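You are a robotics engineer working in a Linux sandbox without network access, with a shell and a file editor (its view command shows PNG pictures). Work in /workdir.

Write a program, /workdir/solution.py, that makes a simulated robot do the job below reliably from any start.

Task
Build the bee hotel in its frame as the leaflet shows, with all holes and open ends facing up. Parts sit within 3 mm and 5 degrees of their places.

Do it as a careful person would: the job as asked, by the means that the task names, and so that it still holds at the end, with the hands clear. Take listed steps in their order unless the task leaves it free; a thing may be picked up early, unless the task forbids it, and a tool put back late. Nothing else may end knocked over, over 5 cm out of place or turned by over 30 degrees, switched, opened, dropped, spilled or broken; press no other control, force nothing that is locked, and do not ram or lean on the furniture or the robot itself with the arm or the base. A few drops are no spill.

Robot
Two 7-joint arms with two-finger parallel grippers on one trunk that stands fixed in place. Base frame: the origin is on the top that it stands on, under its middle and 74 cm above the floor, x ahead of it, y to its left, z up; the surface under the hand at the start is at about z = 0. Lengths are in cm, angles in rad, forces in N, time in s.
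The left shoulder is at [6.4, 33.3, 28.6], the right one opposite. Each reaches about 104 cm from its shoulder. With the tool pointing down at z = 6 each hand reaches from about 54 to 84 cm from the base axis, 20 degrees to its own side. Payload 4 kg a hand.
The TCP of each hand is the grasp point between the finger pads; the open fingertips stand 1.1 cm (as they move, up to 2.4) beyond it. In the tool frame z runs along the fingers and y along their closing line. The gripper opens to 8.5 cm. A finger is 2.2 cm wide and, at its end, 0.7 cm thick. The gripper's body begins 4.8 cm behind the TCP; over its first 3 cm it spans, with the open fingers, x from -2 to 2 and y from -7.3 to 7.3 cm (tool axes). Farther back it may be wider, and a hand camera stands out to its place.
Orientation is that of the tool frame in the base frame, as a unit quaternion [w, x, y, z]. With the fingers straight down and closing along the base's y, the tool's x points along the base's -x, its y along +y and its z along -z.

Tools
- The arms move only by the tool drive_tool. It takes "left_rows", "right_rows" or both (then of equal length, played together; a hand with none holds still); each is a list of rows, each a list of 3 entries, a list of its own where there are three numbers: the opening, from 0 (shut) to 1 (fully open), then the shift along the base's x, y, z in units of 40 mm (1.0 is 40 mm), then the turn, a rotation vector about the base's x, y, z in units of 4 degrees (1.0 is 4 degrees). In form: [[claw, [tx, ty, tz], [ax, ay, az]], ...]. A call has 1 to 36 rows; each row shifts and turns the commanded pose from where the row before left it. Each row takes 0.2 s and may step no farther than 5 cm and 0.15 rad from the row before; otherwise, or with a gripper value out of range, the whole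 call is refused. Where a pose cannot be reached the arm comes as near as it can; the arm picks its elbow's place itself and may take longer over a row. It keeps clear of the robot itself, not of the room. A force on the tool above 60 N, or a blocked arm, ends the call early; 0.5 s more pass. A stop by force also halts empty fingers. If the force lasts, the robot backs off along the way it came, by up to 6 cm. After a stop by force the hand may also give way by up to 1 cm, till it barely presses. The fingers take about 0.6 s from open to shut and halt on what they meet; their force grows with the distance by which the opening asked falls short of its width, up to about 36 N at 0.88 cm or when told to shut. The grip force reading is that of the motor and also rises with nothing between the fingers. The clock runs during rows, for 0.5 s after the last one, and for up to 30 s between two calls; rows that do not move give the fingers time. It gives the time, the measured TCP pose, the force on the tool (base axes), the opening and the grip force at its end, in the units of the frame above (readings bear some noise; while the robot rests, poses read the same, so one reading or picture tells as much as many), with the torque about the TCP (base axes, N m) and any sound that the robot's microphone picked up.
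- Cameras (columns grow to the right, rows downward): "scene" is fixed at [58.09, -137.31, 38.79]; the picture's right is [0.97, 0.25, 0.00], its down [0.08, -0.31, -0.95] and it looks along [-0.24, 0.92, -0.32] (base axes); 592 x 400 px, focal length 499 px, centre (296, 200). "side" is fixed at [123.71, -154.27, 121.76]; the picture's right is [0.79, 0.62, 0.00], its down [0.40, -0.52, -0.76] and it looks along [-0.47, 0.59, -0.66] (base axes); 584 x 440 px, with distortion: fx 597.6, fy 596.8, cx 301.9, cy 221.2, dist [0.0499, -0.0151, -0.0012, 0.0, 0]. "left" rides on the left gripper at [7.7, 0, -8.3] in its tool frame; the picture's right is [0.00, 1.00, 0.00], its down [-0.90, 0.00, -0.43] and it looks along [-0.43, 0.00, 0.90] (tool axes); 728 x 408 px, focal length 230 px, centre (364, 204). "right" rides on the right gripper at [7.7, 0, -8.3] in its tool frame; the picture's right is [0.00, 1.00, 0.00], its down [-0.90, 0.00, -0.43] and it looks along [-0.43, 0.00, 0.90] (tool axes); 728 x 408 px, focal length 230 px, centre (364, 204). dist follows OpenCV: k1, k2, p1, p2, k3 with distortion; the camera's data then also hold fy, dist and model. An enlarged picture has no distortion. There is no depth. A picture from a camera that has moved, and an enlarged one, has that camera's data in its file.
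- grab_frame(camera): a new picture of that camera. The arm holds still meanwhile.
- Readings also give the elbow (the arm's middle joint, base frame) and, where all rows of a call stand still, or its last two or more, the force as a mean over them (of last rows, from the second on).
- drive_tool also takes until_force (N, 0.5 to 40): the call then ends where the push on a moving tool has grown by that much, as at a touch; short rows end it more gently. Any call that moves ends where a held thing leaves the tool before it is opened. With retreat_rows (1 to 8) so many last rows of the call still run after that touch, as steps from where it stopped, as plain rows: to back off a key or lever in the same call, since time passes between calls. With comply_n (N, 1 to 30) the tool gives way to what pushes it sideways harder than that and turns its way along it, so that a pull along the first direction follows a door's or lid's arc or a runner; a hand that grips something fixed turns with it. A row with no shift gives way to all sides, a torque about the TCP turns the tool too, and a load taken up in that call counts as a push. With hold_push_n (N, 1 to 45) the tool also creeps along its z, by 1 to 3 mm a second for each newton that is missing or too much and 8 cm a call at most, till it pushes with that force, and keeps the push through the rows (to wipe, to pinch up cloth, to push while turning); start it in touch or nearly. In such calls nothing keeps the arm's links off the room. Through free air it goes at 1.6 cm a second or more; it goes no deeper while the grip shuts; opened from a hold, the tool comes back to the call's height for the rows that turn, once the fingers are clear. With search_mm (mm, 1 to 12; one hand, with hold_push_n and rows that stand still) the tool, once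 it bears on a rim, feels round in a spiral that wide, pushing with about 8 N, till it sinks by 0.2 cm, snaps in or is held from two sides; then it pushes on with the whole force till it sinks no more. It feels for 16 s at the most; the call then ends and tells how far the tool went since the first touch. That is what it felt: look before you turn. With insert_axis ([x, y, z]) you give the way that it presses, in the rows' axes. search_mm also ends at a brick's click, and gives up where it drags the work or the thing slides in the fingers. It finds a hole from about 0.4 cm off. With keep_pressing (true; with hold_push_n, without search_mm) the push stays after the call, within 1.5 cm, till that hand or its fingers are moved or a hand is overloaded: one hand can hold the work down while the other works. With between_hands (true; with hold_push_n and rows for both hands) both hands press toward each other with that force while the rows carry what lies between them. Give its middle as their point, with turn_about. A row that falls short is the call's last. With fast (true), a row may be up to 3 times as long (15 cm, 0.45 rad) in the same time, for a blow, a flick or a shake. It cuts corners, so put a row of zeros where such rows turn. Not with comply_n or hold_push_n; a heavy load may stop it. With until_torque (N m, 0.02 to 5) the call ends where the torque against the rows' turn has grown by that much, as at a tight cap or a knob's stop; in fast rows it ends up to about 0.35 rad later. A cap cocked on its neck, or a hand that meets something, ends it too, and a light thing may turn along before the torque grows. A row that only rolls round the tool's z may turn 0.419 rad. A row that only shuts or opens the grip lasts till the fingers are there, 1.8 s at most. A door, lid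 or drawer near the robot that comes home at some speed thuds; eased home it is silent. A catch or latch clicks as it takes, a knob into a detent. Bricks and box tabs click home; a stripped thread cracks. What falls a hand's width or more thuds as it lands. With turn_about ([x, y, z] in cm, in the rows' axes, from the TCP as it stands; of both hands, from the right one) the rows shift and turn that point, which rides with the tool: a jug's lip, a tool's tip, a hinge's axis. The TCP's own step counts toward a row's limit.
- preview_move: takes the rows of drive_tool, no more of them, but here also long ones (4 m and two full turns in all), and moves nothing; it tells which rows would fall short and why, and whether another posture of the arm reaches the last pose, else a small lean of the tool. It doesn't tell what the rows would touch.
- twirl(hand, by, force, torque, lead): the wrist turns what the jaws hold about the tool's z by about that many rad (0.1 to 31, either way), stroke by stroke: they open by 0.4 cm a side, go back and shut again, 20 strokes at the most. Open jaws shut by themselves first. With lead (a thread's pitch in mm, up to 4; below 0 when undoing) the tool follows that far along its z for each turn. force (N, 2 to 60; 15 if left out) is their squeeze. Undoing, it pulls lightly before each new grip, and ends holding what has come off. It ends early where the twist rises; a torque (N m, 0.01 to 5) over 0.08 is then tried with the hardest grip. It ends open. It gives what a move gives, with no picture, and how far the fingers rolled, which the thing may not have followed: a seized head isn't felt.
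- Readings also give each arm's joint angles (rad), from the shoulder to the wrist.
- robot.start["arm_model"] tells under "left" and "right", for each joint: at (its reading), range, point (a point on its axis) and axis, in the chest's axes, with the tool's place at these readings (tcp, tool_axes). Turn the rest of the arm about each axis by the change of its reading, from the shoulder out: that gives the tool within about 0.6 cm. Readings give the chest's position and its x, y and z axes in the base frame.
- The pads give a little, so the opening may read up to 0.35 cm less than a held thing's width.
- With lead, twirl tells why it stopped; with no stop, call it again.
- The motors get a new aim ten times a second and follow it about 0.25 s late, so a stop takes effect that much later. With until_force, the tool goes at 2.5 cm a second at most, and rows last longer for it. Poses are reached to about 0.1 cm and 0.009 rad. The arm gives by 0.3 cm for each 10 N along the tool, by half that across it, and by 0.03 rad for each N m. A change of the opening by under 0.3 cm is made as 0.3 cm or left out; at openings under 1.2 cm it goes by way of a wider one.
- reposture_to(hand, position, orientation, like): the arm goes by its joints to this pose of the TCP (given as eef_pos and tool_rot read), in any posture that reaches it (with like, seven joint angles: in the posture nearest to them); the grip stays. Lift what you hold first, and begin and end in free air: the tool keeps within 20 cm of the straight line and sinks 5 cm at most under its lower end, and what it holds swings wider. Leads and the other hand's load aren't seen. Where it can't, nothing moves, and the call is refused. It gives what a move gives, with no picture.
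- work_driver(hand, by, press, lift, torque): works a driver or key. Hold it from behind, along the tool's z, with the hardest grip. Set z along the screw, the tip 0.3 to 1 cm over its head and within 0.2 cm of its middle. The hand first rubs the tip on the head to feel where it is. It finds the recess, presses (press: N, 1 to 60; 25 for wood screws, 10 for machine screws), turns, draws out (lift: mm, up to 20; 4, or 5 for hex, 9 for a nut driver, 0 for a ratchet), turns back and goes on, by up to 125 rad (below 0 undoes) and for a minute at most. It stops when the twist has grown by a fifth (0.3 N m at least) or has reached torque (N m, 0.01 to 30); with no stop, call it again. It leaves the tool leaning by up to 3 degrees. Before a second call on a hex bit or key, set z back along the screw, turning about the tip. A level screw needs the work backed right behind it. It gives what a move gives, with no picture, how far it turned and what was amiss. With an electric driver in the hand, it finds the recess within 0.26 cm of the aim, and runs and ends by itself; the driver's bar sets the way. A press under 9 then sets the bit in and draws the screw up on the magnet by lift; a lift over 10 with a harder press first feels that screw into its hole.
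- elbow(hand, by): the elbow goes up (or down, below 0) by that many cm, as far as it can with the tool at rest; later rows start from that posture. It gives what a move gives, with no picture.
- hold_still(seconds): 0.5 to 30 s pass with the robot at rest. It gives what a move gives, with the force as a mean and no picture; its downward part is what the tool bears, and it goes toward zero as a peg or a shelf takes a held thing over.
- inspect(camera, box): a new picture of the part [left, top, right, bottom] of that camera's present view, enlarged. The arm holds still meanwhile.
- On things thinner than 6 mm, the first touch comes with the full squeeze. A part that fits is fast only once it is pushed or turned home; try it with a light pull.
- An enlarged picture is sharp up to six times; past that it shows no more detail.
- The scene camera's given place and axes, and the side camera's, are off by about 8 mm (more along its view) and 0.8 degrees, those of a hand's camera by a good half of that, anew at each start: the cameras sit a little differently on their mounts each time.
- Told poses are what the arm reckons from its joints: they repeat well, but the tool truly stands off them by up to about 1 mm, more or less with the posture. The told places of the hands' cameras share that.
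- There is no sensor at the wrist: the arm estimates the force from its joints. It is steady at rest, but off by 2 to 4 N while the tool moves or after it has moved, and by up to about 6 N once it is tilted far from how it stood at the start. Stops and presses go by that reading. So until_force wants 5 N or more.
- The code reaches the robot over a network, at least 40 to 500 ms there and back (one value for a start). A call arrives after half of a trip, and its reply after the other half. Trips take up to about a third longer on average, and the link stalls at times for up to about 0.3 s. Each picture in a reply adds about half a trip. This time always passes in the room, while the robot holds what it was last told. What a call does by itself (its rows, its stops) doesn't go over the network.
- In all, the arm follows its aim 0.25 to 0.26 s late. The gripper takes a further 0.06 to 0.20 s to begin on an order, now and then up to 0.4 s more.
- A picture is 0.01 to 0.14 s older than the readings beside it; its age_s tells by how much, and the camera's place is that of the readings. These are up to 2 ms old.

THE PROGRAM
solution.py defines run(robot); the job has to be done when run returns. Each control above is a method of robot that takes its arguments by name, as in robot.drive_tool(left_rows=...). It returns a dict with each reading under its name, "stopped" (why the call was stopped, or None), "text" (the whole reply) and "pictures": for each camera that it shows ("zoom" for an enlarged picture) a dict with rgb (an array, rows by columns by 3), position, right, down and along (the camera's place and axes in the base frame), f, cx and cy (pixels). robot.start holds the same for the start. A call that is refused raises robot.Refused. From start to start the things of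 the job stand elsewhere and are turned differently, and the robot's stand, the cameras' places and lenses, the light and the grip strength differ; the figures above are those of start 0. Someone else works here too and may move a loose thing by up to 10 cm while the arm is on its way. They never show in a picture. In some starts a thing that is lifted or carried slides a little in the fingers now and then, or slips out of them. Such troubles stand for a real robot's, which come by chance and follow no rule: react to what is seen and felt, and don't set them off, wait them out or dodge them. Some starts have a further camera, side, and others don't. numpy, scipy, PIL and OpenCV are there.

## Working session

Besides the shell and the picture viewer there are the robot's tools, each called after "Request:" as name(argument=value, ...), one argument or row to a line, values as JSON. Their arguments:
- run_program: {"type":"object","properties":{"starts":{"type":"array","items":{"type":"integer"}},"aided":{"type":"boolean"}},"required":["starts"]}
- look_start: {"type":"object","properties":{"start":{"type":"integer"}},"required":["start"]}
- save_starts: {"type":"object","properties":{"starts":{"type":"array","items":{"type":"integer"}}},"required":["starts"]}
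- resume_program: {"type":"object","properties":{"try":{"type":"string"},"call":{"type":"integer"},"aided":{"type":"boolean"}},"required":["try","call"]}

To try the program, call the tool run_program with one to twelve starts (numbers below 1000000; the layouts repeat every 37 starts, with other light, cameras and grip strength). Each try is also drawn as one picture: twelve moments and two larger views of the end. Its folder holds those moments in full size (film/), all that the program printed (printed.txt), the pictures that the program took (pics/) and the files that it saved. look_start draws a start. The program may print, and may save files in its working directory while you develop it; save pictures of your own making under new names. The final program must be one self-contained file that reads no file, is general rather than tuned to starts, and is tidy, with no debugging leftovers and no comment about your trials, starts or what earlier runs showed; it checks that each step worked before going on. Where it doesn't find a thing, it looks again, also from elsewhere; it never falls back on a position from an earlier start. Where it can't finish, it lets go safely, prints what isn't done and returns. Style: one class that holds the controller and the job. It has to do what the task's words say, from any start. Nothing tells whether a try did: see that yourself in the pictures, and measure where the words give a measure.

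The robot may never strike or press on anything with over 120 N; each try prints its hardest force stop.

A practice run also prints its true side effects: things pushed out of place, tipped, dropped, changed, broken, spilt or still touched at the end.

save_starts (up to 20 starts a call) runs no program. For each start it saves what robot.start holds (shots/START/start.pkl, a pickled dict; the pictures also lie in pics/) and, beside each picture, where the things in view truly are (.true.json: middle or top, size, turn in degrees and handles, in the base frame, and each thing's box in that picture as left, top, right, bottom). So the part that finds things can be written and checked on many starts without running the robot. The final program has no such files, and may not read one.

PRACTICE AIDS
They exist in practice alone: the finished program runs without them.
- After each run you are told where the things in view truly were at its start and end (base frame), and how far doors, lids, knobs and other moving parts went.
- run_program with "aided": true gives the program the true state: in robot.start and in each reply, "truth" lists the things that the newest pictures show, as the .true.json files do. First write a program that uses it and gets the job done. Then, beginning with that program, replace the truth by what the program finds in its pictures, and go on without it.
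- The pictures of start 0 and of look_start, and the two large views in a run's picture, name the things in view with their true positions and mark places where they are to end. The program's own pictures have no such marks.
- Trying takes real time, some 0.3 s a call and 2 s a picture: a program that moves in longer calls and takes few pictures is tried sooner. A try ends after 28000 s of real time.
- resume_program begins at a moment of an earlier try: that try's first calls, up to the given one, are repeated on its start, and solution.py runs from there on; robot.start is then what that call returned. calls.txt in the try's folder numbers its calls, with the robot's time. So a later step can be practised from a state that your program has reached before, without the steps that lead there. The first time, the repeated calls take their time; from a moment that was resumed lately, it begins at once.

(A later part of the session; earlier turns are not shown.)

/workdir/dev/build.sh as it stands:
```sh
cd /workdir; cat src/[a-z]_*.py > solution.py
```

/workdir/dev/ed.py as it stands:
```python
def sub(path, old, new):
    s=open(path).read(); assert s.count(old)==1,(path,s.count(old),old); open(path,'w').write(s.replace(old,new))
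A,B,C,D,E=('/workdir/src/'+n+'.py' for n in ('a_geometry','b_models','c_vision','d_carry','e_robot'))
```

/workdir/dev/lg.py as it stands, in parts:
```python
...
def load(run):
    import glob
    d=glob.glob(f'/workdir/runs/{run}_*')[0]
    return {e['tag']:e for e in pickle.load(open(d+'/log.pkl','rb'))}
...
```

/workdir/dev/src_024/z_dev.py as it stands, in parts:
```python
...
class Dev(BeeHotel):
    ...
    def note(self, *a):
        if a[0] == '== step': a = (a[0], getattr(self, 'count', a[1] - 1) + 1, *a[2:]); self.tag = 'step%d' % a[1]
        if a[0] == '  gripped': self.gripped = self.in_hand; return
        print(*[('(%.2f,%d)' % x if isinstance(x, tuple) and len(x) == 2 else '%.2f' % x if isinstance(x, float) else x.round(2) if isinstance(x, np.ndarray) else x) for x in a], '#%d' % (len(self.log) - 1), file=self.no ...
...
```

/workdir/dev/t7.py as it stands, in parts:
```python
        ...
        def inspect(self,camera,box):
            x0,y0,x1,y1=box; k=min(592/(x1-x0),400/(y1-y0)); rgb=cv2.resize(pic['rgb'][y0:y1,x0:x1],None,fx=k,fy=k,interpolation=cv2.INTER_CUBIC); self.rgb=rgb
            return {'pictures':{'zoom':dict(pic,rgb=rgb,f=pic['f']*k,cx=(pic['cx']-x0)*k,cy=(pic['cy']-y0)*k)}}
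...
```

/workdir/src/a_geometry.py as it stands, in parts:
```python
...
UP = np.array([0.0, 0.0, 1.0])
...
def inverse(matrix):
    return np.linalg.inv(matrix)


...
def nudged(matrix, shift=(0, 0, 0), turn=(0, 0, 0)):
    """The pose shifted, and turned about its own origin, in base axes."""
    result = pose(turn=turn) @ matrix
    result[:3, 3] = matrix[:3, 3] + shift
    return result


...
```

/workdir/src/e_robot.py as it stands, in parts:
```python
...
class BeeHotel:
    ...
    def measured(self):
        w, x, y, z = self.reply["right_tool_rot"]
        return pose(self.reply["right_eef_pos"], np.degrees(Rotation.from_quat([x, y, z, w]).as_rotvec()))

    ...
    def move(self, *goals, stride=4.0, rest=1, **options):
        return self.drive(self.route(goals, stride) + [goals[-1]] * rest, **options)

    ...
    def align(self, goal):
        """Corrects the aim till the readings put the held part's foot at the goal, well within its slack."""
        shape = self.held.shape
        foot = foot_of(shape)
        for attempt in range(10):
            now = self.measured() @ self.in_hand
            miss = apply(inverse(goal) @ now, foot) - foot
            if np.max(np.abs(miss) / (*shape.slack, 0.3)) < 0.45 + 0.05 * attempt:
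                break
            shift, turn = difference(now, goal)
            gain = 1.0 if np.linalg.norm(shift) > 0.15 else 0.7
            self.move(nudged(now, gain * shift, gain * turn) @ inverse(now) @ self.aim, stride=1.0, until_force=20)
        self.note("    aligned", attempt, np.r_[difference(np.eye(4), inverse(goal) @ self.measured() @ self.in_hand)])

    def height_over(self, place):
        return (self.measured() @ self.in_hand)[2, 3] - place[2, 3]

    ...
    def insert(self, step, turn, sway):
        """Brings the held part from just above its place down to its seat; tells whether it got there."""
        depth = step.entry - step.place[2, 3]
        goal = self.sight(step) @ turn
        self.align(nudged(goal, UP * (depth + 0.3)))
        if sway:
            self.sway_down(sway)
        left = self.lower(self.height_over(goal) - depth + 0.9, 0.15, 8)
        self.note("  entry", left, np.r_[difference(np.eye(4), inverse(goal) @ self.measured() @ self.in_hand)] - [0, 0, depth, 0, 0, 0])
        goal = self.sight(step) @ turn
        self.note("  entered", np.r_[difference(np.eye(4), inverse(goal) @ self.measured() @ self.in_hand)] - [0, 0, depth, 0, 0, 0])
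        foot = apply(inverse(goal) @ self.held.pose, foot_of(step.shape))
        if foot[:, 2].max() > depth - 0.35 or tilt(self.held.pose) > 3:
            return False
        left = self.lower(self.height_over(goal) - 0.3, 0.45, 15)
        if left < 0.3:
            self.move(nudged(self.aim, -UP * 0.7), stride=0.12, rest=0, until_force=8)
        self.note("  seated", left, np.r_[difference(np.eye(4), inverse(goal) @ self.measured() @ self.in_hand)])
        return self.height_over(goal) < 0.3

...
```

View /workdir/dev/m1.png

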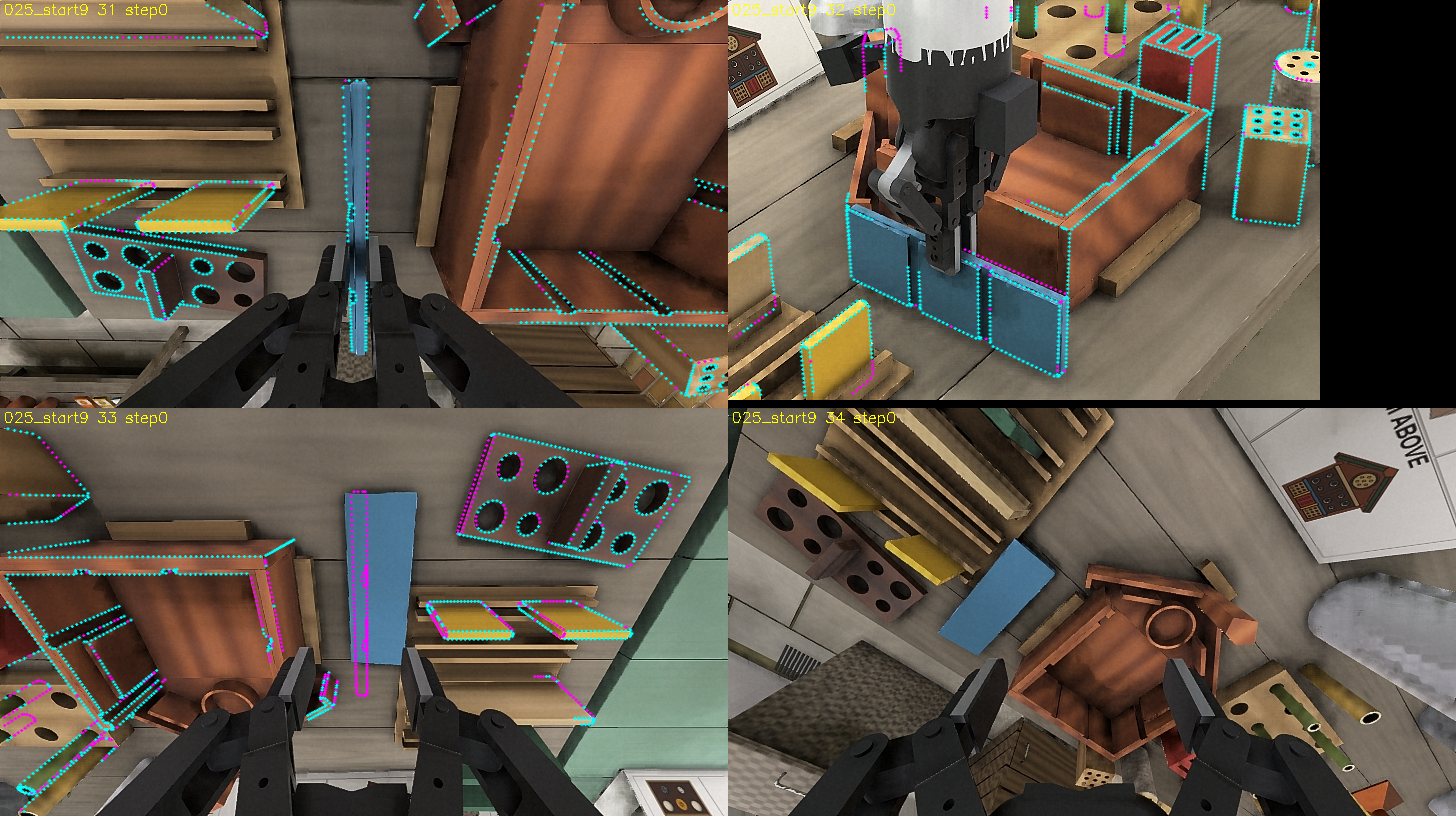

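```bash
cd /workdir/dev; python - <<'E'
import pickle,collections,numpy as np
np.set_printoptions(precision=2,suppress=True,linewidth=200)
for r,xy in (('025_start9',(38,-65)),('025_start1',(27.6,-60.5))):
    T=pickle.load(open(f'/workdir/runs/{r}/trace.pkl','rb'))
    I=[i for i,t in enumerate(T) if t[0]=='step0' and np.hypot(t[4][0]-xy[0],t[4][1]-xy[1])<3]
    for t in T[I[0]:I[-1]+1][-9:]: print(t[1],t[2] or '',t[3],t[4],'err',t[5],t[6],'F',t[7],t[8],np.array(t[9]),(t[10] or '')[:20])
    print()
E
sed -n '/#20/,/#30/p' ../runs/025_start1/notes.txt | sed 's/  */ /g' | grep -v across | cut -c1-130 | head -14
```

```text
17  233.1 [38.07, -65.0, 18.93] err [-0.   -0.03  0.08] [-0.03 -0.21  0.23] F [-1.4, 0.1, -1.2] 1.0 [-0.79  0.45 -0.01  1.67  0.01  1.01 -2.36] 
12 {'until_force': 12} 241.0 [38.1, -64.98, 8.59] err [ 0.07 -0.02  0.03] [ 0.   -0.28  0.05] F [0.3, -0.5, -2.9] 1.0 [-0.79  0.61 -0.01  1.81  0.01  0.71 -2.37] 
3 {'until_force': 12} 245.1 [38.05, -64.92, 7.85] err [0.11 0.01 0.  ] [ 0.17 -0.    0.13] F [0.6, 0.9, -1.4] 1.0 [-0.8   0.62 -0.01  1.82  0.    0.69 -2.35] 
9 {'until_force': 8} 247.9 [38.09, -64.99, 7.42] err [ 0.15 -0.06  0.57] [0.28 0.34 0.13] F [-0.5, 1.1, -0.5] 1.0 [-0.79  0.63 -0.01  1.82  0.    0.68 -2.35] stopped in row 9 (ri
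5 {'until_force': 8} 249.9 [38.08, -64.96, 7.42] err [-0.01  0.03  0.57] [0. 0. 0.] F [0.0, 0.8, -1.8] 1.0 [-0.79  0.63 -0.    1.82  0.    0.68 -2.35] stopped in row 5 (ri
2  251.4 [38.08, -64.96, 7.42] err [0. 0. 0.] [-0.46 -0.34 -0.  ] F [0.2, 0.4, -1.3] 1.48 [-0.79  0.63 -0.    1.83  0.    0.67 -2.35] 
8  253.9 [38.05, -64.91, 13.91] err [-0.03  0.05 -0.05] [-0.46 -0.34 -0.  ] F [-1.0, -0.7, -2.1] 1.48 [-0.78  0.51  0.01  1.76 -0.01  0.84 -2.34] 
27  260.7 [37.99, -64.97, 13.7] err [-0.1   0.02  0.09] [ 0.23  0.23 -0.37] F [-1.2, 1.1, 0.4] 5.0 [-1.3   0.69 -0.82  1.72  0.58  1.    0.26] 

20  390.4 [27.52, -60.52, 16.93] err [-0.14 -0.03  0.71] [-0.12  0.14  0.22] F [0.6, 0.3, 1.5] 1.01 [-0.82  0.53 -0.01  1.7   0.12  1.28  0.24] 
12 {'until_force': 12} 398.2 [27.58, -60.39, 6.35] err [-0.1   0.04  0.31] [ 0.36 -0.11 -0.02] F [0.3, -2.3, 1.0] 1.01 [-0.8   0.73  0.01  1.77  0.13  1.05  0.19] 
3 {'until_force': 12} 402.0 [27.75, -60.51, 5.65] err [-0.06  0.01  0.27] [ 0.24 -0.18 -0.19] F [-0.4, -1.1, 0.5] 1.01 [-0.8   0.76  0.01  1.75  0.13  1.05  0.18] 
9 {'until_force': 8} 404.7 [27.78, -60.55, 4.86] err [-0.03 -0.03  0.48] [-0.16 -0.3  -0.24] F [-1.2, 1.1, 3.5] 1.01 [-0.79  0.77  0.01  1.76  0.13  1.03  0.18] 
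2  406.2 [27.76, -60.47, 4.72] err [-0.05  0.05  0.34] [ 0.27 -0.07 -0.19] F [-0.2, 0.0, 0.4] 1.48 [-0.79  0.78  0.01  1.76  0.13  1.03  0.18] 
11  409.3 [27.73, -60.48, 14.53] err [-0.08  0.04  0.34] [ 0.27 -0.07 -0.19] F [-0.7, -0.6, -1.6] 1.48 [-0.79  0.6   0.01  1.69  0.12  1.28  0.22] 
7  412.0 [26.97, -60.0, 13.98] err [-0.03  0.04  0.37] [ 0.11 -0.03  0.06] F [1.7, -0.1, -0.3] 4.99 [-0.94  0.33 -0.04  2.09  0.01  0.72  0.37] 

 seen grooved shelf [-0.03 -0.06 -0.33] (0.90,132) #20
 gap 1.01 #20
! FORCED DROP grooved shelf [ 41.44 -58.79 8.45] #20
 in hand [ 0.12 -0.02 0.01 0.31 0.23 -0.44] (0.60,108) (0.30,169) #22
 in hand [ 0.13 -0.01 0.02 0.65 -0.06 -0.77] (0.67,119) #22
 way [(12, 8.4)] #22
 frame [ 53.12 -48.8 0.02] 0.11 (0.88,831) #23
 in hand [-1.07 0.01 0.03 -0.02 -8.12 -0.6 ] (0.76,107) (0.73,157) SLID #24
 frame [ 53.13 -48.79 0.03] 0.14 (0.87,792) #25
 in hand [-0.99 0.02 0. -0.24 -8.11 -0.6 ] (0.74,105) (0.72,173) #26
 aligned 6 [-0.02 -0.03 0.04 -0.04 0.05 -0.1 ] #26
 entry 0.00 [ 0.08 -0.06 -0.66 -0.12 0.78 -0.17] #26
 frame [ 53.11 -48.78 0.02] 0.13 (0.88,789) #27
 in hand [-0.76 -0.01 -0.09 -0.28 -5.99 -0.48] (0.74,107) (0.67,175) #28
```

```bash
cd /workdir; grep -n -E ' 2(4[5-9]|5[0-9]|60)\.' runs/025_start9/calls.txt | cut -c1-150; head -3 runs/025_start9/calls.txt | cut -c1-200
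```

```text
81:81 245.1 s drive_tool
82:82 247.9 s drive_tool
83:83 249.9 s drive_tool
84:84 251.4 s drive_tool
85:85 253.9 s drive_tool
86:86 260.7 s drive_tool
1 1.2 s drive_tool
2 4.5 s drive_tool
3 5.6 s drive_tool
```

```bash
cd /workdir; cat > solution.py <<'E'
import cv2, numpy as np
def run(robot):
    ims = []
    def shot():
        p = robot.inspect(camera='scene', box=[150, 150, 400, 320])['pictures']['zoom']['rgb']
        h = robot.grab_frame(camera='right')['pictures']['right']['rgb'][40:, 214:514]
        ims.append(np.vstack([cv2.resize(p, (300, 204)), h]))
    shot()
    g = 1.5 / 8.5
    robot.drive_tool(right_rows=[[g, [0, 0, 0], [0, 0, 0]]] * 2); shot()
    for n in (1, 1, 4):
        robot.drive_tool(right_rows=[[g, [0, 0, 0.23], [0, 0, 0]]] * n); shot()
    cv2.imwrite('rel.png', np.hstack(ims)[:, :, ::-1])
E
```

```text
(no output)
```

Request:
resume_program(
  try="025_start9",
  call=83,
  aided=true,
)

```text
start 9: the program ran to its end; ended at 262 s after 14 calls; force stops 0; side effects: none; picture: runs/026_start9/film.png
truly, at the start (base frame, cm): grooved shelf board middle [31.5, -79.0, 3.6], turned 90.0 degrees; plain shelf board middle [26.5, -79.0, 3.6], turned 90.0 degrees; divider board middle [36.5, -83.7, 3.6], turned 90.0 degrees; drilled block middle [42.4, -13.7, 3.7], turned 28.0 degrees; roof board middle [21.5, -79.0, 5.0], turned 90.0 degrees; divider board middle [36.5, -74.3, 3.6], turned 90.0 degrees; drilled block middle [47.9, -38.2, 3.7], turned 114.0 degrees; roof board middle [16.5, -79.0, 5.0], turned 90.0 degrees; lacewing block middle [35.3, -30.5, 3.7], turned 0.0 degrees; cane plate middle [45.6, -82.5, 1.7], turned 80.0 degrees; thick bamboo cane middle [13.6, -26.5, 4.5], turned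 -70.0 degrees; thin bamboo cane middle [19.0, -29.5, 4.5], turned 90.0 degrees; thin bamboo cane middle [25.0, -23.7, 4.5], turned 90.0 degrees; thick bamboo cane middle [30.8, -20.1, 4.5], turned -66.0 degrees; thick bamboo cane middle [34.7, -4.9, 4.5], turned 13.0 degrees; thin bamboo cane middle [19.0, -17.9, 4.5], turned 90.0 degrees
truly, at the end (base frame, cm): grooved shelf board middle [38.0, -67.0, 0.8], turned -7.0 degrees; plain shelf board middle [26.5, -79.0, 3.6], turned 90.0 degrees; divider board middle [36.5, -83.7, 3.6], turned 90.0 degrees; drilled block middle [42.4, -13.7, 3.7], turned 28.0 degrees; roof board middle [21.5, -79.0, 5.0], turned 90.0 degrees; divider board middle [36.5, -74.3, 3.6], turned 90.0 degrees; drilled block middle [47.9, -38.2, 3.7], turned 114.0 degrees; roof board middle [16.5, -79.0, 5.0], turned 90.0 degrees; lacewing block middle [35.3, -30.5, 3.7], turned 0.0 degrees; cane plate middle [45.6, -82.5, 1.7], turned 80.0 degrees; thick bamboo cane middle [13.6, -26.5, 4.5], turned -70.0 degrees; thin bamboo cane middle [19.0, -29.5, 4.5], turned 90.0 degrees; thin bamboo cane middle [25.0, -23.7, 4.5], turned 90.0 degrees; thick bamboo cane middle [30.8, -20.1, 4.5], turned -66.0 degrees; thick bamboo cane middle [34.7, -4.9, 4.5], turned 13.0 degrees; thin bamboo cane middle [19.0, -17.9, 4.5], turned 90.0 degrees
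```

```bash
cd /workdir/dev; sh build.sh; ls ../runs/026_start9
```

```text
calls.txt
film
film.png
pics
printed.txt
rel.png
solution.py
```

View /workdir/runs/026_start9/rel.png

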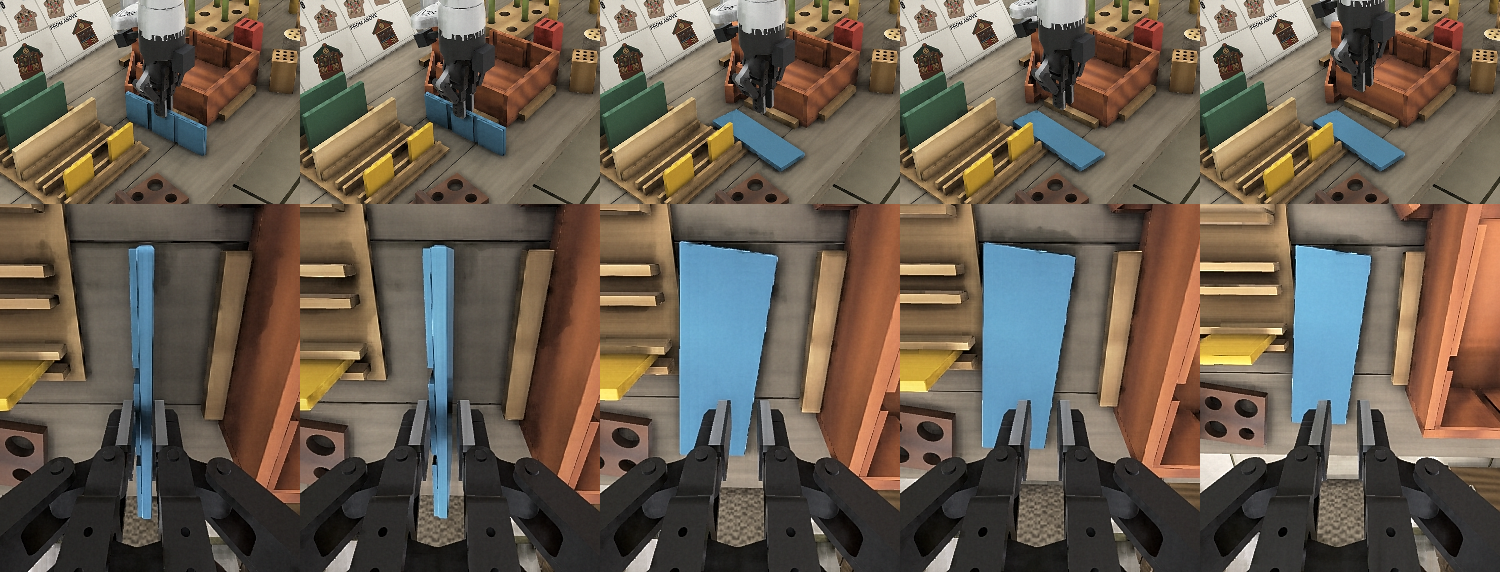

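```bash
cd /workdir/dev; cat > e6.py <<'E'
from ed import *
sub(E,'''        """Corrects the aim till the readings put the held part's foot at the goal, well within its slack."""
''','''        """Corrects the aim till the readings put the held part's foot at the goal; tells whether the way was free."""
''')
sub(E,'''            self.move(nudged(now, gain * shift, gain * turn) @ inverse(now) @ self.aim, stride=1.0, until_force=20)
''','''            if not self.move(nudged(now, gain * shift, gain * turn) @ inverse(now) @ self.aim, stride=1.0, until_force=20):
                self.note("! align blocked")
                return False
''')
sub(E,'''inverse(goal) @ self.measured() @ self.in_hand)])

    def height_over''','''inverse(goal) @ self.measured() @ self.in_hand)])
        return True

    def height_over''')
sub(E,'''        self.align(nudged(goal, UP * (depth + 0.3)))
''','''        if not self.align(nudged(goal, UP * (depth + 0.3))):
            return False
''')
E
python e6.py; sh build.sh
```

```text
(no output)
```

Request:
run_program(
  starts=[80,81,82,83,84,85,86,87,88,89,90,91],
)

```text
start 80: the program ran to its end; ended at 1565 s after 614 calls; force stops 0; side effects: none; picture: runs/027_start80/film.png
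truly, at the start (base frame, cm): grooved shelf board middle [36.5, -84.0, 3.6], turned 90.0 degrees; plain shelf board middle [31.5, -84.0, 3.6], turned 90.0 degrees; divider board middle [41.5, -88.7, 3.6], turned 90.0 degrees; drilled block middle [17.6, -33.2, 3.7], turned 79.0 degrees; roof board middle [26.5, -84.0, 5.0], turned 90.0 degrees; divider board middle [41.5, -79.3, 3.6], turned 90.0 degrees; drilled block middle [34.6, -6.6, 3.7], turned -67.0 degrees; roof board middle [21.5, -84.0, 5.0], turned 90.0 degrees; lacewing block middle [11.6, -21.1, 3.7], turned -120.0 degrees; cane plate middle [51.5, -77.6, 1.7], turned 99.0 degrees; thick bamboo cane middle [15.4, -42.4, 4.5], turned -160.0 degrees; thin bamboo cane middle [24.0, -34.5, 4.5], turned 90.0 degrees; thin bamboo cane middle [30.0, -28.7, 4.5], turned 90.0 degrees; thick bamboo cane middle [34.0, -34.0, 4.5], turned -135.0 degrees; thick bamboo cane middle [40.0, -25.8, 4.5], turned -64.0 degrees; thin bamboo cane middle [24.0, -22.9, 4.5], turned 90.0 degrees
truly, at the end (base frame, cm): grooved shelf board middle [41.4, -53.9, 4.2], turned 90.0 degrees; plain shelf board middle [32.8, -54.1, 4.2], turned 90.0 degrees; divider board middle [44.3, -51.0, 4.2], turned -180.0 degrees; drilled block middle [44.3, -48.0, 4.9], turned 91.0 degrees; roof board middle [28.1, -60.4, 5.6], turned 125.0 degrees; divider board middle [44.4, -56.8, 4.2], turned -180.0 degrees; drilled block middle [44.4, -59.7, 4.9], turned -90.0 degrees; roof board middle [28.0, -47.6, 5.6], turned -125.0 degrees; lacewing block middle [44.4, -53.9, 4.9], turned 90.0 degrees; cane plate middle [37.2, -53.9, 7.3], turned 90.0 degrees; thick bamboo cane middle [39.1, -60.1, 5.7], turned -84.0 degrees; thin bamboo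 cane middle [39.1, -47.6, 5.7], turned 1.0 degrees; thin bamboo cane middle [35.3, -51.2, 5.7], turned -14.0 degrees; thick bamboo cane middle [35.3, -56.7, 5.7], turned 150.0 degrees; thick bamboo cane middle [39.0, -51.1, 5.7], turned -169.0 degrees; thin bamboo cane middle [35.4, -60.2, 5.7], turned -30.0 degrees
The bee hotel is built.

start 81: the program ran to its end; ended at 1487 s after 618 calls; force stops 0; side effects: none; picture: runs/027_start81/film.png
truly, at the start (base frame, cm): grooved shelf board middle [41.5, -79.0, 3.6], turned 90.0 degrees; plain shelf board middle [36.5, -79.0, 3.6], turned 90.0 degrees; divider board middle [46.5, -83.7, 3.6], turned 90.0 degrees; drilled block middle [58.2, -39.4, 3.7], turned 52.0 degrees; roof board middle [31.5, -79.0, 5.0], turned 90.0 degrees; divider board middle [46.5, -74.3, 3.6], turned 90.0 degrees; drilled block middle [19.5, -24.1, 3.7], turned -31.0 degrees; roof board middle [26.5, -79.0, 5.0], turned 90.0 degrees; lacewing block middle [41.2, -20.6, 3.7], turned -102.0 degrees; cane plate middle [55.7, -82.6, 1.7], turned 96.0 degrees; thick bamboo cane middle [35.0, -7.9, 4.5], turned -16.0 degrees; thin bamboo cane middle [29.0, -29.5, 4.5], turned 90.0 degrees; thin bamboo cane middle [35.0, -23.7, 4.5], turned 90.0 degrees; thick bamboo cane middle [43.9, -9.2, 4.5], turned 57.0 degrees; thick bamboo cane middle [12.5, -28.6, 4.5], turned -166.0 degrees; thin bamboo cane middle [29.0, -17.9, 4.5], turned 90.0 degrees
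truly, at the end (base frame, cm): grooved shelf board middle [46.3, -49.1, 4.2], turned 90.0 degrees; plain shelf board middle [37.7, -49.0, 4.2], turned 90.0 degrees; divider board middle [49.3, -46.1, 4.2], turned -180.0 degrees; drilled block middle [49.2, -55.0, 4.9], turned 90.0 degrees; roof board middle [32.9, -55.4, 5.6], turned 125.0 degrees; divider board middle [49.3, -52.0, 4.2], turned -180.0 degrees; drilled block middle [49.3, -43.3, 4.9], turned -90.0 degrees; roof board middle [33.0, -42.6, 5.6], turned -125.0 degrees; lacewing block middle [49.2, -49.0, 4.9], turned 90.0 degrees; cane plate middle [42.1, -49.1, 7.3], turned 90.0 degrees; thick bamboo cane middle [43.9, -46.3, 5.7], turned -167.0 degrees; thin bamboo cane middle [40.2, -46.4, 5.7], turned -12.0 degrees; thin bamboo cane middle [43.9, -51.9, 5.7], turned -15.0 degrees; thick bamboo cane middle [40.2, -51.9, 5.7], turned -49.0 degrees; thick bamboo cane middle [43.9, -55.4, 5.7], turned 122.0 degrees; thin bamboo cane middle [40.3, -55.3, 5.7], turned 14.0 degrees
The bee hotel is built.

start 82: the program ran to its end; ended at 1352 s after 667 calls; force stops 0; side effects: none; picture: runs/027_start82/film.png
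truly, at the start (base frame, cm): grooved shelf board middle [41.5, -79.0, 3.6], turned 90.0 degrees; plain shelf board middle [36.5, -79.0, 3.6], turned 90.0 degrees; divider board middle [46.5, -83.7, 3.6], turned 90.0 degrees; drilled block middle [57.6, -37.9, 3.7], turned -77.0 degrees; roof board middle [31.5, -79.0, 5.0], turned 90.0 degrees; divider board middle [46.5, -74.3, 3.6], turned 90.0 degrees; drilled block middle [42.7, -2.7, 3.7], turned 152.0 degrees; roof board middle [26.5, -79.0, 5.0], turned 90.0 degrees; lacewing block middle [16.9, -21.7, 3.7], turned 96.0 degrees; cane plate middle [54.9, -74.8, 1.7], turned -109.0 degrees; thick bamboo cane middle [38.9, -26.5, 4.5], turned 177.0 degrees; thin bamboo cane middle [29.0, -29.5, 4.5], turned 90.0 degrees; thin bamboo cane middle [35.0, -23.7, 4.5], turned 90.0 degrees; thick bamboo cane middle [10.1, -39.9, 4.5], turned 9.0 degrees; thick bamboo cane middle [23.1, -24.7, 4.5], turned 119.0 degrees; thin bamboo cane middle [29.0, -17.9, 4.5], turned 90.0 degrees
truly, at the end (base frame, cm): grooved shelf board middle [46.5, -48.9, 4.2], turned 90.0 degrees; plain shelf board middle [37.8, -49.0, 4.2], turned 90.0 degrees; divider board middle [49.4, -46.0, 4.2], turned 180.0 degrees; drilled block middle [49.4, -54.8, 4.9], turned -90.0 degrees; roof board middle [33.1, -55.5, 5.6], turned 125.0 degrees; divider board middle [49.4, -51.9, 4.2], turned 180.0 degrees; drilled block middle [49.5, -43.1, 4.9], turned 90.0 degrees; roof board middle [33.0, -42.5, 5.6], turned -125.0 degrees; lacewing block middle [49.4, -49.0, 4.9], turned -90.0 degrees; cane plate middle [42.3, -49.0, 7.3], turned -90.0 degrees; thick bamboo cane middle [40.3, -51.9, 5.7], turned 102.0 degrees; thin bamboo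 cane middle [40.4, -46.3, 5.7], turned -15.0 degrees; thin bamboo cane middle [44.1, -51.9, 5.7], turned -15.0 degrees; thick bamboo cane middle [44.2, -55.3, 5.7], turned 24.0 degrees; thick bamboo cane middle [44.1, -46.2, 5.7], turned -1.0 degrees; thin bamboo cane middle [40.5, -55.3, 5.7], turned 15.0 degrees
The bee hotel is built.

start 83: the program ran to its end; ended at 1372 s after 578 calls; force stops 0; side effects: none; picture: runs/027_start83/film.png
truly, at the start (base frame, cm): grooved shelf board middle [31.5, -79.0, 3.6], turned 90.0 degrees; plain shelf board middle [26.5, -79.0, 3.6], turned 90.0 degrees; divider board middle [36.5, -83.7, 3.6], turned 90.0 degrees; drilled block middle [42.4, -13.7, 3.7], turned 28.0 degrees; roof board middle [21.5, -79.0, 5.0], turned 90.0 degrees; divider board middle [36.5, -74.3, 3.6], turned 90.0 degrees; drilled block middle [47.9, -38.2, 3.7], turned 115.0 degrees; roof board middle [16.5, -79.0, 5.0], turned 90.0 degrees; lacewing block middle [35.4, -30.5, 3.7], turned 0.0 degrees; cane plate middle [45.6, -82.5, 1.7], turned 80.0 degrees; thick bamboo cane middle [13.6, -26.5, 4.5], turned -70.0 degrees; thin bamboo cane middle [19.0, -29.5, 4.5], turned 90.0 degrees; thin bamboo cane middle [25.0, -23.7, 4.5], turned 90.0 degrees; thick bamboo cane middle [30.8, -20.1, 4.5], turned -66.0 degrees; thick bamboo cane middle [34.7, -4.8, 4.5], turned 13.0 degrees; thin bamboo cane middle [19.0, -17.9, 4.5], turned 90.0 degrees
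truly, at the end (base frame, cm): grooved shelf board middle [36.4, -49.0, 4.2], turned 90.0 degrees; plain shelf board middle [27.8, -49.2, 4.2], turned 90.0 degrees; divider board middle [39.3, -46.1, 4.2], turned -180.0 degrees; drilled block middle [39.4, -43.2, 4.9], turned -90.0 degrees; roof board middle [23.0, -55.5, 5.6], turned 125.0 degrees; divider board middle [39.4, -52.0, 4.2], turned -180.0 degrees; drilled block middle [39.3, -54.9, 4.9], turned 90.0 degrees; roof board middle [23.0, -42.7, 5.6], turned -125.0 degrees; lacewing block middle [39.4, -49.1, 4.9], turned -90.0 degrees; cane plate middle [32.2, -49.1, 7.3], turned 90.0 degrees; thick bamboo cane middle [34.1, -55.4, 5.7], turned -85.0 degrees; thin bamboo cane middle [34.0, -42.9, 5.7], turned -14.0 degrees; thin bamboo cane middle [34.0, -52.0, 5.7], turned -30.0 degrees; thick bamboo cane middle [30.3, -52.0, 5.7], turned -171.0 degrees; thick bamboo cane middle [34.0, -46.4, 5.7], turned -123.0 degrees; thin bamboo cane middle [30.4, -55.5, 5.7], turned 0.0 degrees
The bee hotel is built.

start 84: the program ran to its end; ended at 1586 s after 636 calls; force stops 0; side effects: none; picture: runs/027_start84/film.png
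truly, at the start (base frame, cm): grooved shelf board middle [41.5, -84.0, 3.6], turned 90.0 degrees; plain shelf board middle [36.5, -84.0, 3.6], turned 90.0 degrees; divider board middle [46.5, -88.7, 3.6], turned 90.0 degrees; drilled block middle [15.3, -42.4, 3.7], turned 48.0 degrees; roof board middle [31.5, -84.0, 5.0], turned 90.0 degrees; divider board middle [46.5, -79.3, 3.6], turned 90.0 degrees; drilled block middle [30.7, -11.5, 3.7], turned 19.0 degrees; roof board middle [26.5, -84.0, 5.0], turned 90.0 degrees; lacewing block middle [48.0, -12.1, 3.7], turned 169.0 degrees; cane plate middle [55.6, -78.3, 1.7], turned 97.0 degrees; thick bamboo cane middle [55.8, -34.4, 4.5], turned 96.0 degrees; thin bamboo cane middle [29.0, -34.5, 4.5], turned 90.0 degrees; thin bamboo cane middle [35.0, -28.7, 4.5], turned 90.0 degrees; thick bamboo cane middle [35.1, -38.3, 4.5], turned 20.0 degrees; thick bamboo cane middle [56.4, -47.1, 4.5], turned 11.0 degrees; thin bamboo cane middle [29.0, -22.9, 4.5], turned 90.0 degrees
truly, at the end (base frame, cm): grooved shelf board middle [46.4, -54.1, 4.2], turned 90.0 degrees; plain shelf board middle [37.8, -54.0, 4.2], turned 90.0 degrees; divider board middle [49.4, -51.2, 4.2], turned -180.0 degrees; drilled block middle [49.4, -48.2, 4.9], turned 90.0 degrees; roof board middle [33.1, -60.5, 5.6], turned 125.0 degrees; divider board middle [49.4, -57.0, 4.2], turned -180.0 degrees; drilled block middle [49.4, -59.9, 4.9], turned -90.0 degrees; roof board middle [33.0, -47.7, 5.6], turned -125.0 degrees; lacewing block middle [49.4, -54.0, 4.9], turned 89.0 degrees; cane plate middle [42.3, -54.1, 7.3], turned 90.0 degrees; thick bamboo cane middle [44.2, -60.4, 5.7], turned 81.0 degrees; thin bamboo cane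 middle [40.5, -51.3, 5.7], turned 0.0 degrees; thin bamboo cane middle [44.1, -56.9, 5.7], turned -15.0 degrees; thick bamboo cane middle [44.1, -51.2, 5.7], turned -56.0 degrees; thick bamboo cane middle [40.5, -56.8, 5.7], turned -50.0 degrees; thin bamboo cane middle [40.5, -60.4, 5.7], turned 15.0 degrees
The bee hotel is built.

start 85: the program ran to its end; ended at 1367 s after 616 calls; force stops 0; side effects: none; picture: runs/027_start85/film.png
truly, at the start (base frame, cm): grooved shelf board middle [41.5, -79.0, 3.6], turned 90.0 degrees; plain shelf board middle [36.5, -79.0, 3.6], turned 90.0 degrees; divider board middle [46.5, -83.7, 3.6], turned 90.0 degrees; drilled block middle [17.3, -39.1, 3.7], turned 164.0 degrees; roof board middle [31.5, -79.0, 5.0], turned 90.0 degrees; divider board middle [46.5, -74.3, 3.6], turned 90.0 degrees; drilled block middle [21.9, -3.5, 3.7], turned -55.0 degrees; roof board middle [26.5, -79.0, 5.0], turned 90.0 degrees; lacewing block middle [18.4, -28.2, 3.7], turned -22.0 degrees; cane plate middle [55.7, -78.2, 1.7], turned 90.0 degrees; thick bamboo cane middle [42.1, -22.8, 4.5], turned 116.0 degrees; thin bamboo cane middle [29.0, -29.5, 4.5], turned 90.0 degrees; thin bamboo cane middle [35.0, -23.7, 4.5], turned 90.0 degrees; thick bamboo cane middle [39.4, -16.4, 4.5], turned -167.0 degrees; thick bamboo cane middle [11.5, -26.6, 4.5], turned -6.0 degrees; thin bamboo cane middle [29.0, -17.9, 4.5], turned 90.0 degrees
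truly, at the end (base frame, cm): grooved shelf board middle [46.2, -48.9, 4.2], turned 90.0 degrees; plain shelf board middle [37.7, -48.8, 4.2], turned 90.0 degrees; divider board middle [49.2, -45.9, 4.2], turned -180.0 degrees; drilled block middle [49.2, -42.9, 4.9], turned 91.0 degrees; roof board middle [32.9, -55.3, 5.6], turned 125.0 degrees; divider board middle [49.2, -51.7, 4.2], turned -180.0 degrees; drilled block middle [49.2, -54.6, 4.9], turned -90.0 degrees; roof board middle [32.8, -42.5, 5.6], turned -125.0 degrees; lacewing block middle [49.3, -48.8, 4.9], turned -90.0 degrees; cane plate middle [42.0, -48.8, 7.3], turned 90.0 degrees; thick bamboo cane middle [40.2, -51.6, 5.7], turned 26.0 degrees; thin bamboo cane middle [40.1, -46.1, 5.7], turned -14.0 degrees; thin bamboo cane middle [43.9, -51.6, 5.7], turned -15.0 degrees; thick bamboo cane middle [40.1, -42.5, 5.7], turned 179.0 degrees; thick bamboo cane middle [43.9, -55.1, 5.7], turned -21.0 degrees; thin bamboo cane middle [40.2, -55.1, 5.7], turned 105.0 degrees
The bee hotel is built.

start 86: the program ran to its end; ended at 1500 s after 655 calls; force stops 0; side effects: none; picture: runs/027_start86/film.png
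truly, at the start (base frame, cm): grooved shelf board middle [41.5, -79.0, 3.6], turned 90.0 degrees; plain shelf board middle [36.5, -79.0, 3.6], turned 90.0 degrees; divider board middle [46.5, -83.7, 3.6], turned 90.0 degrees; drilled block middle [20.0, -37.4, 3.7], turned -176.0 degrees; roof board middle [31.5, -79.0, 5.0], turned 90.0 degrees; divider board middle [46.5, -74.3, 3.6], turned 90.0 degrees; drilled block middle [50.1, -27.7, 3.7], turned 112.0 degrees; roof board middle [26.5, -79.0, 5.0], turned 90.0 degrees; lacewing block middle [17.3, -28.7, 3.7], turned 162.0 degrees; cane plate middle [55.8, -75.3, 1.7], turned 102.0 degrees; thick bamboo cane middle [24.4, -27.1, 4.5], turned -164.0 degrees; thin bamboo cane middle [29.0, -29.5, 4.5], turned 90.0 degrees; thin bamboo cane middle [35.0, -23.7, 4.5], turned 90.0 degrees; thick bamboo cane middle [22.1, -8.5, 4.5], turned -111.0 degrees; thick bamboo cane middle [38.9, -8.4, 4.5], turned 8.0 degrees; thin bamboo cane middle [29.0, -17.9, 4.5], turned 90.0 degrees
truly, at the end (base frame, cm): grooved shelf board middle [46.3, -49.0, 4.2], turned 90.0 degrees; plain shelf board middle [37.7, -48.8, 4.2], turned 90.0 degrees; divider board middle [49.2, -46.0, 4.2], turned -180.0 degrees; drilled block middle [49.3, -43.0, 4.9], turned 91.0 degrees; roof board middle [32.9, -55.4, 5.6], turned 125.0 degrees; divider board middle [49.2, -51.9, 4.2], turned 180.0 degrees; drilled block middle [49.2, -54.9, 4.9], turned 90.0 degrees; roof board middle [32.9, -42.6, 5.6], turned -125.0 degrees; lacewing block middle [49.3, -48.9, 4.9], turned 91.0 degrees; cane plate middle [42.0, -49.0, 7.3], turned 89.0 degrees; thick bamboo cane middle [43.8, -55.3, 5.7], turned -74.0 degrees; thin bamboo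 cane middle [40.1, -46.2, 5.7], turned -15.0 degrees; thin bamboo cane middle [43.8, -51.8, 5.7], turned -15.0 degrees; thick bamboo cane middle [40.2, -42.6, 5.7], turned -154.0 degrees; thick bamboo cane middle [43.8, -46.1, 5.7], turned -111.0 degrees; thin bamboo cane middle [40.0, -55.2, 5.7], turned 104.0 degrees
the plain shelf slipped out of the fingers; looking for it
the drilled block slipped out of the fingers; looking for it
The bee hotel is built.

start 87: the program ran to its end; ended at 3655 s after 2015 calls; force stops 0; side effects: none; picture: runs/027_start87/film.png
truly, at the start (base frame, cm): grooved shelf board middle [41.5, -79.0, 3.6], turned 90.0 degrees; plain shelf board middle [36.5, -79.0, 3.6], turned 90.0 degrees; divider board middle [46.5, -83.7, 3.6], turned 90.0 degrees; drilled block middle [23.3, -26.4, 3.7], turned 81.0 degrees; roof board middle [31.5, -79.0, 5.0], turned 90.0 degrees; divider board middle [46.5, -74.3, 3.6], turned 90.0 degrees; drilled block middle [56.0, -24.3, 3.7], turned -13.0 degrees; roof board middle [26.5, -79.0, 5.0], turned 90.0 degrees; lacewing block middle [56.8, -9.3, 3.7], turned -56.0 degrees; cane plate middle [55.7, -81.7, 1.7], turned 99.0 degrees; thick bamboo cane middle [48.0, -26.7, 4.5], turned 32.0 degrees; thin bamboo cane middle [29.0, -29.5, 4.5], turned 90.0 degrees; thin bamboo cane middle [35.0, -23.7, 4.5], turned 90.0 degrees; thick bamboo cane middle [14.6, -23.4, 4.5], turned 177.0 degrees; thick bamboo cane middle [42.2, -28.9, 4.5], turned 51.0 degrees; thin bamboo cane middle [29.0, -17.9, 4.5], turned 90.0 degrees
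truly, at the end (base frame, cm): grooved shelf board middle [46.5, -48.9, 4.2], turned 90.0 degrees; plain shelf board middle [37.9, -48.9, 4.2], turned 90.0 degrees; divider board middle [49.5, -46.0, 4.2], turned -180.0 degrees; drilled block middle [49.4, -43.0, 4.9], turned 90.0 degrees; roof board middle [33.1, -55.3, 5.6], turned 125.0 degrees; divider board middle [49.5, -51.9, 4.2], turned -180.0 degrees; drilled block middle [49.5, -54.8, 4.9], turned -90.0 degrees; roof board middle [33.1, -42.5, 5.6], turned -125.0 degrees; lacewing block middle [49.4, -48.9, 4.9], turned -90.0 degrees; cane plate middle [42.3, -48.9, 7.3], turned 90.0 degrees; thick bamboo cane middle [44.1, -46.2, 5.7], turned -75.0 degrees; thin bamboo cane middle [40.5, -46.2, 5.7], turned -14.0 degrees; thin bamboo cane middle [44.2, -51.8, 5.7], turned -14.0 degrees; thick bamboo cane middle [44.2, -55.3, 5.7], turned 158.0 degrees; thick bamboo cane middle [40.4, -51.8, 5.7], turned -24.0 degrees; thin bamboo cane middle [40.5, -55.2, 5.7], turned 15.0 degrees
The bee hotel is built.

start 88: the program ran to its end; ended at 1861 s after 681 calls; force stops 0; side effects: none; picture: runs/027_start88/film.png
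truly, at the start (base frame, cm): grooved shelf board middle [31.5, -84.0, 3.6], turned 90.0 degrees; plain shelf board middle [26.5, -84.0, 3.6], turned 90.0 degrees; divider board middle [36.5, -88.7, 3.6], turned 90.0 degrees; drilled block middle [37.3, -35.3, 3.7], turned 121.0 degrees; roof board middle [21.5, -84.0, 5.0], turned 90.0 degrees; divider board middle [36.5, -79.3, 3.6], turned 90.0 degrees; drilled block middle [36.3, -24.8, 3.7], turned -127.0 degrees; roof board middle [16.5, -84.0, 5.0], turned 90.0 degrees; lacewing block middle [19.3, -7.9, 3.7], turned -112.0 degrees; cane plate middle [44.0, -80.8, 1.7], turned 92.0 degrees; thick bamboo cane middle [12.9, -37.3, 4.5], turned 100.0 degrees; thin bamboo cane middle [19.0, -34.5, 4.5], turned 90.0 degrees; thin bamboo cane middle [25.0, -28.7, 4.5], turned 90.0 degrees; thick bamboo cane middle [4.9, -41.0, 4.5], turned -43.0 degrees; thick bamboo cane middle [48.8, -39.2, 4.5], turned -155.0 degrees; thin bamboo cane middle [19.0, -22.9, 4.5], turned 90.0 degrees
truly, at the end (base frame, cm): grooved shelf board middle [36.4, -54.0, 4.2], turned 90.0 degrees; plain shelf board middle [27.8, -54.0, 4.2], turned 90.0 degrees; divider board middle [39.5, -51.0, 4.2], turned -180.0 degrees; drilled block middle [39.4, -59.9, 4.9], turned 90.0 degrees; roof board middle [21.5, -84.0, 5.0], turned 90.0 degrees; divider board middle [39.5, -56.9, 4.2], turned -180.0 degrees; drilled block middle [39.3, -48.1, 4.9], turned -90.0 degrees; roof board middle [16.5, -84.0, 5.0], turned 90.0 degrees; lacewing block middle [39.4, -54.0, 4.9], turned 91.0 degrees; cane plate middle [32.3, -54.1, 7.3], turned 90.0 degrees; thick bamboo cane middle [34.1, -51.3, 5.7], turned 40.0 degrees; thin bamboo cane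 middle [34.2, -47.8, 5.7], turned 12.0 degrees; thin bamboo cane middle [34.1, -56.9, 5.7], turned -15.0 degrees; thick bamboo cane middle [34.2, -60.3, 5.7], turned 76.0 degrees; thick bamboo cane middle [30.5, -56.8, 5.7], turned 144.0 degrees; thin bamboo cane middle [30.5, -60.4, 5.7], turned -58.0 degrees
Stopping: the thin cane could not be set in its place
Not done: thin cane, log, roof board, roof board

start 89: the program ran to its end; ended at 813 s after 312 calls; force stops 0; side effects: wj bees hatch on the floor; picture: runs/027_start89/film.png
truly, at the start (base frame, cm): grooved shelf board middle [36.5, -74.0, 3.6], turned 90.0 degrees; plain shelf board middle [31.5, -74.0, 3.6], turned 90.0 degrees; divider board middle [41.5, -78.7, 3.6], turned 90.0 degrees; drilled block middle [43.7, -20.1, 3.7], turned -36.0 degrees; roof board middle [26.5, -74.0, 5.0], turned 90.0 degrees; divider board middle [41.5, -69.3, 3.6], turned 90.0 degrees; drilled block middle [35.6, -6.2, 3.7], turned -83.0 degrees; roof board middle [21.5, -74.0, 5.0], turned 90.0 degrees; lacewing block middle [40.3, 5.6, 3.7], turned -99.0 degrees; cane plate middle [51.4, -77.6, 1.7], turned 97.0 degrees; thick bamboo cane middle [17.0, -19.9, 4.5], turned -129.0 degrees; thin bamboo cane middle [24.0, -24.5, 4.5], turned 90.0 degrees; thin bamboo cane middle [30.0, -18.7, 4.5], turned 90.0 degrees; thick bamboo cane middle [19.4, -5.2, 4.5], turned -61.0 degrees; thick bamboo cane middle [16.5, -41.7, 4.5], turned 151.0 degrees; thin bamboo cane middle [24.0, -12.9, 4.5], turned 90.0 degrees
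truly, at the end (base frame, cm): grooved shelf board middle [41.2, -44.1, 4.2], turned 90.0 degrees; plain shelf board middle [32.7, -44.0, 4.2], turned 90.0 degrees; divider board middle [44.3, -41.1, 4.2], turned -180.0 degrees; drilled block middle [44.2, -50.0, 4.9], turned -90.0 degrees; roof board middle [26.5, -74.0, 5.0], turned 90.0 degrees; divider board middle [44.2, -47.0, 4.2], turned 180.0 degrees; drilled block middle [44.2, -38.2, 4.9], turned -90.0 degrees; roof board middle [21.5, -74.0, 5.0], turned 90.0 degrees; lacewing block middle [83.4, -109.9, -71.6], turned 156.0 degrees; cane plate middle [51.4, -77.6, 1.7], turned 97.0 degrees; thick bamboo cane middle [17.0, -19.9, 4.5], turned -129.0 degrees; thin bamboo cane middle [24.0, -24.5, 4.5], turned 90.0 degrees; thin bamboo cane middle [30.0, -18.7, 4.5], turned 90.0 degrees; thick bamboo cane middle [19.4, -5.2, 4.5], turned -61.0 degrees; thick bamboo cane middle [16.5, -41.7, 4.5], turned 151.0 degrees; thin bamboo cane middle [24.0, -12.9, 4.5], turned 90.0 degrees
the lacewing block slipped out of the fingers; looking for it
Stopping: the lacewing block was not found
Not done: lacewing block, cane plate, thick cane, thick cane, thick cane, thick cane, thin cane, thin cane, thin cane, thin cane, log, roof board, roof board

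start 90: the program ran to its end; ended at 1353 s after 673 calls; force stops 0; side effects: none; picture: runs/027_start90/film.png
truly, at the start (base frame, cm): grooved shelf board middle [36.5, -74.0, 3.6], turned 90.0 degrees; plain shelf board middle [31.5, -74.0, 3.6], turned 90.0 degrees; divider board middle [41.5, -78.7, 3.6], turned 90.0 degrees; drilled block middle [6.3, -20.4, 3.7], turned 16.0 degrees; roof board middle [26.5, -74.0, 5.0], turned 90.0 degrees; divider board middle [41.5, -69.3, 3.6], turned 90.0 degrees; drilled block middle [39.5, 0.0, 3.7], turned 121.0 degrees; roof board middle [21.5, -74.0, 5.0], turned 90.0 degrees; lacewing block middle [43.3, -16.8, 3.7], turned -104.0 degrees; cane plate middle [51.8, -69.3, 1.7], turned 96.0 degrees; thick bamboo cane middle [42.1, -26.5, 4.5], turned 54.0 degrees; thin bamboo cane middle [24.0, -24.5, 4.5], turned 90.0 degrees; thin bamboo cane middle [30.0, -18.7, 4.5], turned 90.0 degrees; thick bamboo cane middle [15.5, -49.6, 4.5], turned 87.0 degrees; thick bamboo cane middle [51.5, -16.6, 4.5], turned 137.0 degrees; thin bamboo cane middle [24.0, -12.9, 4.5], turned 90.0 degrees
truly, at the end (base frame, cm): grooved shelf board middle [41.2, -43.9, 4.2], turned 90.0 degrees; plain shelf board middle [32.7, -43.8, 4.2], turned 90.0 degrees; divider board middle [44.3, -40.9, 4.2], turned 180.0 degrees; drilled block middle [44.3, -38.1, 4.9], turned 90.0 degrees; roof board middle [27.9, -50.2, 5.6], turned 125.0 degrees; divider board middle [44.2, -46.8, 4.2], turned 180.0 degrees; drilled block middle [44.2, -49.8, 4.9], turned 90.0 degrees; roof board middle [28.0, -37.4, 5.6], turned 55.0 degrees; lacewing block middle [44.3, -43.8, 4.9], turned 90.0 degrees; cane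 plate middle [37.0, -43.9, 7.3], turned 90.0 degrees; thick bamboo cane middle [35.0, -46.7, 5.7], turned -35.0 degrees; thin bamboo cane middle [38.8, -37.5, 5.7], turned 104.0 degrees; thin bamboo cane middle [35.0, -41.0, 5.7], turned -31.0 degrees; thick bamboo cane middle [38.7, -50.1, 5.7], turned 147.0 degrees; thick bamboo cane middle [38.8, -41.0, 5.7], turned 32.0 degrees; thin bamboo cane middle [38.8, -46.7, 5.7], turned -45.0 degrees
The bee hotel is built.

start 91: the program ran to its end; ended at 1512 s after 652 calls; force stops 0; side effects: none; picture: runs/027_start91/film.png
truly, at the start (base frame, cm): grooved shelf board middle [36.5, -79.0, 3.6], turned 90.0 degrees; plain shelf board middle [31.5, -79.0, 3.6], turned 90.0 degrees; divider board middle [41.5, -83.7, 3.6], turned 90.0 degrees; drilled block middle [6.1, -22.0, 3.7], turned 164.0 degrees; roof board middle [26.5, -79.0, 5.0], turned 90.0 degrees; divider board middle [41.5, -74.3, 3.6], turned 90.0 degrees; drilled block middle [46.4, -16.7, 3.7], turned -74.0 degrees; roof board middle [21.5, -79.0, 5.0], turned 90.0 degrees; lacewing block middle [37.1, -16.6, 3.7], turned 101.0 degrees; cane plate middle [52.2, -76.1, 1.7], turned 92.0 degrees; thick bamboo cane middle [18.1, -14.3, 4.5], turned -80.0 degrees; thin bamboo cane middle [24.0, -29.5, 4.5], turned 90.0 degrees; thin bamboo cane middle [30.0, -23.7, 4.5], turned 90.0 degrees; thick bamboo cane middle [17.8, -27.6, 4.5], turned -56.0 degrees; thick bamboo cane middle [31.2, -33.3, 4.5], turned -113.0 degrees; thin bamboo cane middle [24.0, -17.9, 4.5], turned 90.0 degrees
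truly, at the end (base frame, cm): grooved shelf board middle [41.4, -49.1, 4.2], turned 90.0 degrees; plain shelf board middle [32.8, -49.0, 4.2], turned 90.0 degrees; divider board middle [44.4, -46.1, 4.2], turned 180.0 degrees; drilled block middle [44.3, -43.2, 4.9], turned 90.0 degrees; roof board middle [28.0, -55.5, 5.6], turned 124.0 degrees; divider board middle [44.4, -52.0, 4.2], turned -180.0 degrees; drilled block middle [44.3, -55.0, 4.9], turned -90.0 degrees; roof board middle [28.0, -42.6, 5.6], turned -125.0 degrees; lacewing block middle [44.4, -49.1, 4.9], turned -90.0 degrees; cane plate middle [37.2, -49.1, 7.3], turned 90.0 degrees; thick bamboo cane middle [38.9, -46.3, 5.7], turned 123.0 degrees; thin bamboo cane middle [39.1, -42.9, 5.7], turned -15.0 degrees; thin bamboo cane middle [35.3, -46.4, 5.7], turned -14.0 degrees; thick bamboo cane middle [35.3, -42.8, 5.7], turned -131.0 degrees; thick bamboo cane middle [35.2, -51.9, 5.7], turned 171.0 degrees; thin bamboo cane middle [39.0, -51.9, 5.7], turned -46.0 degrees
the lacewing block slipped out of the fingers; looking for it
The bee hotel is built.
```

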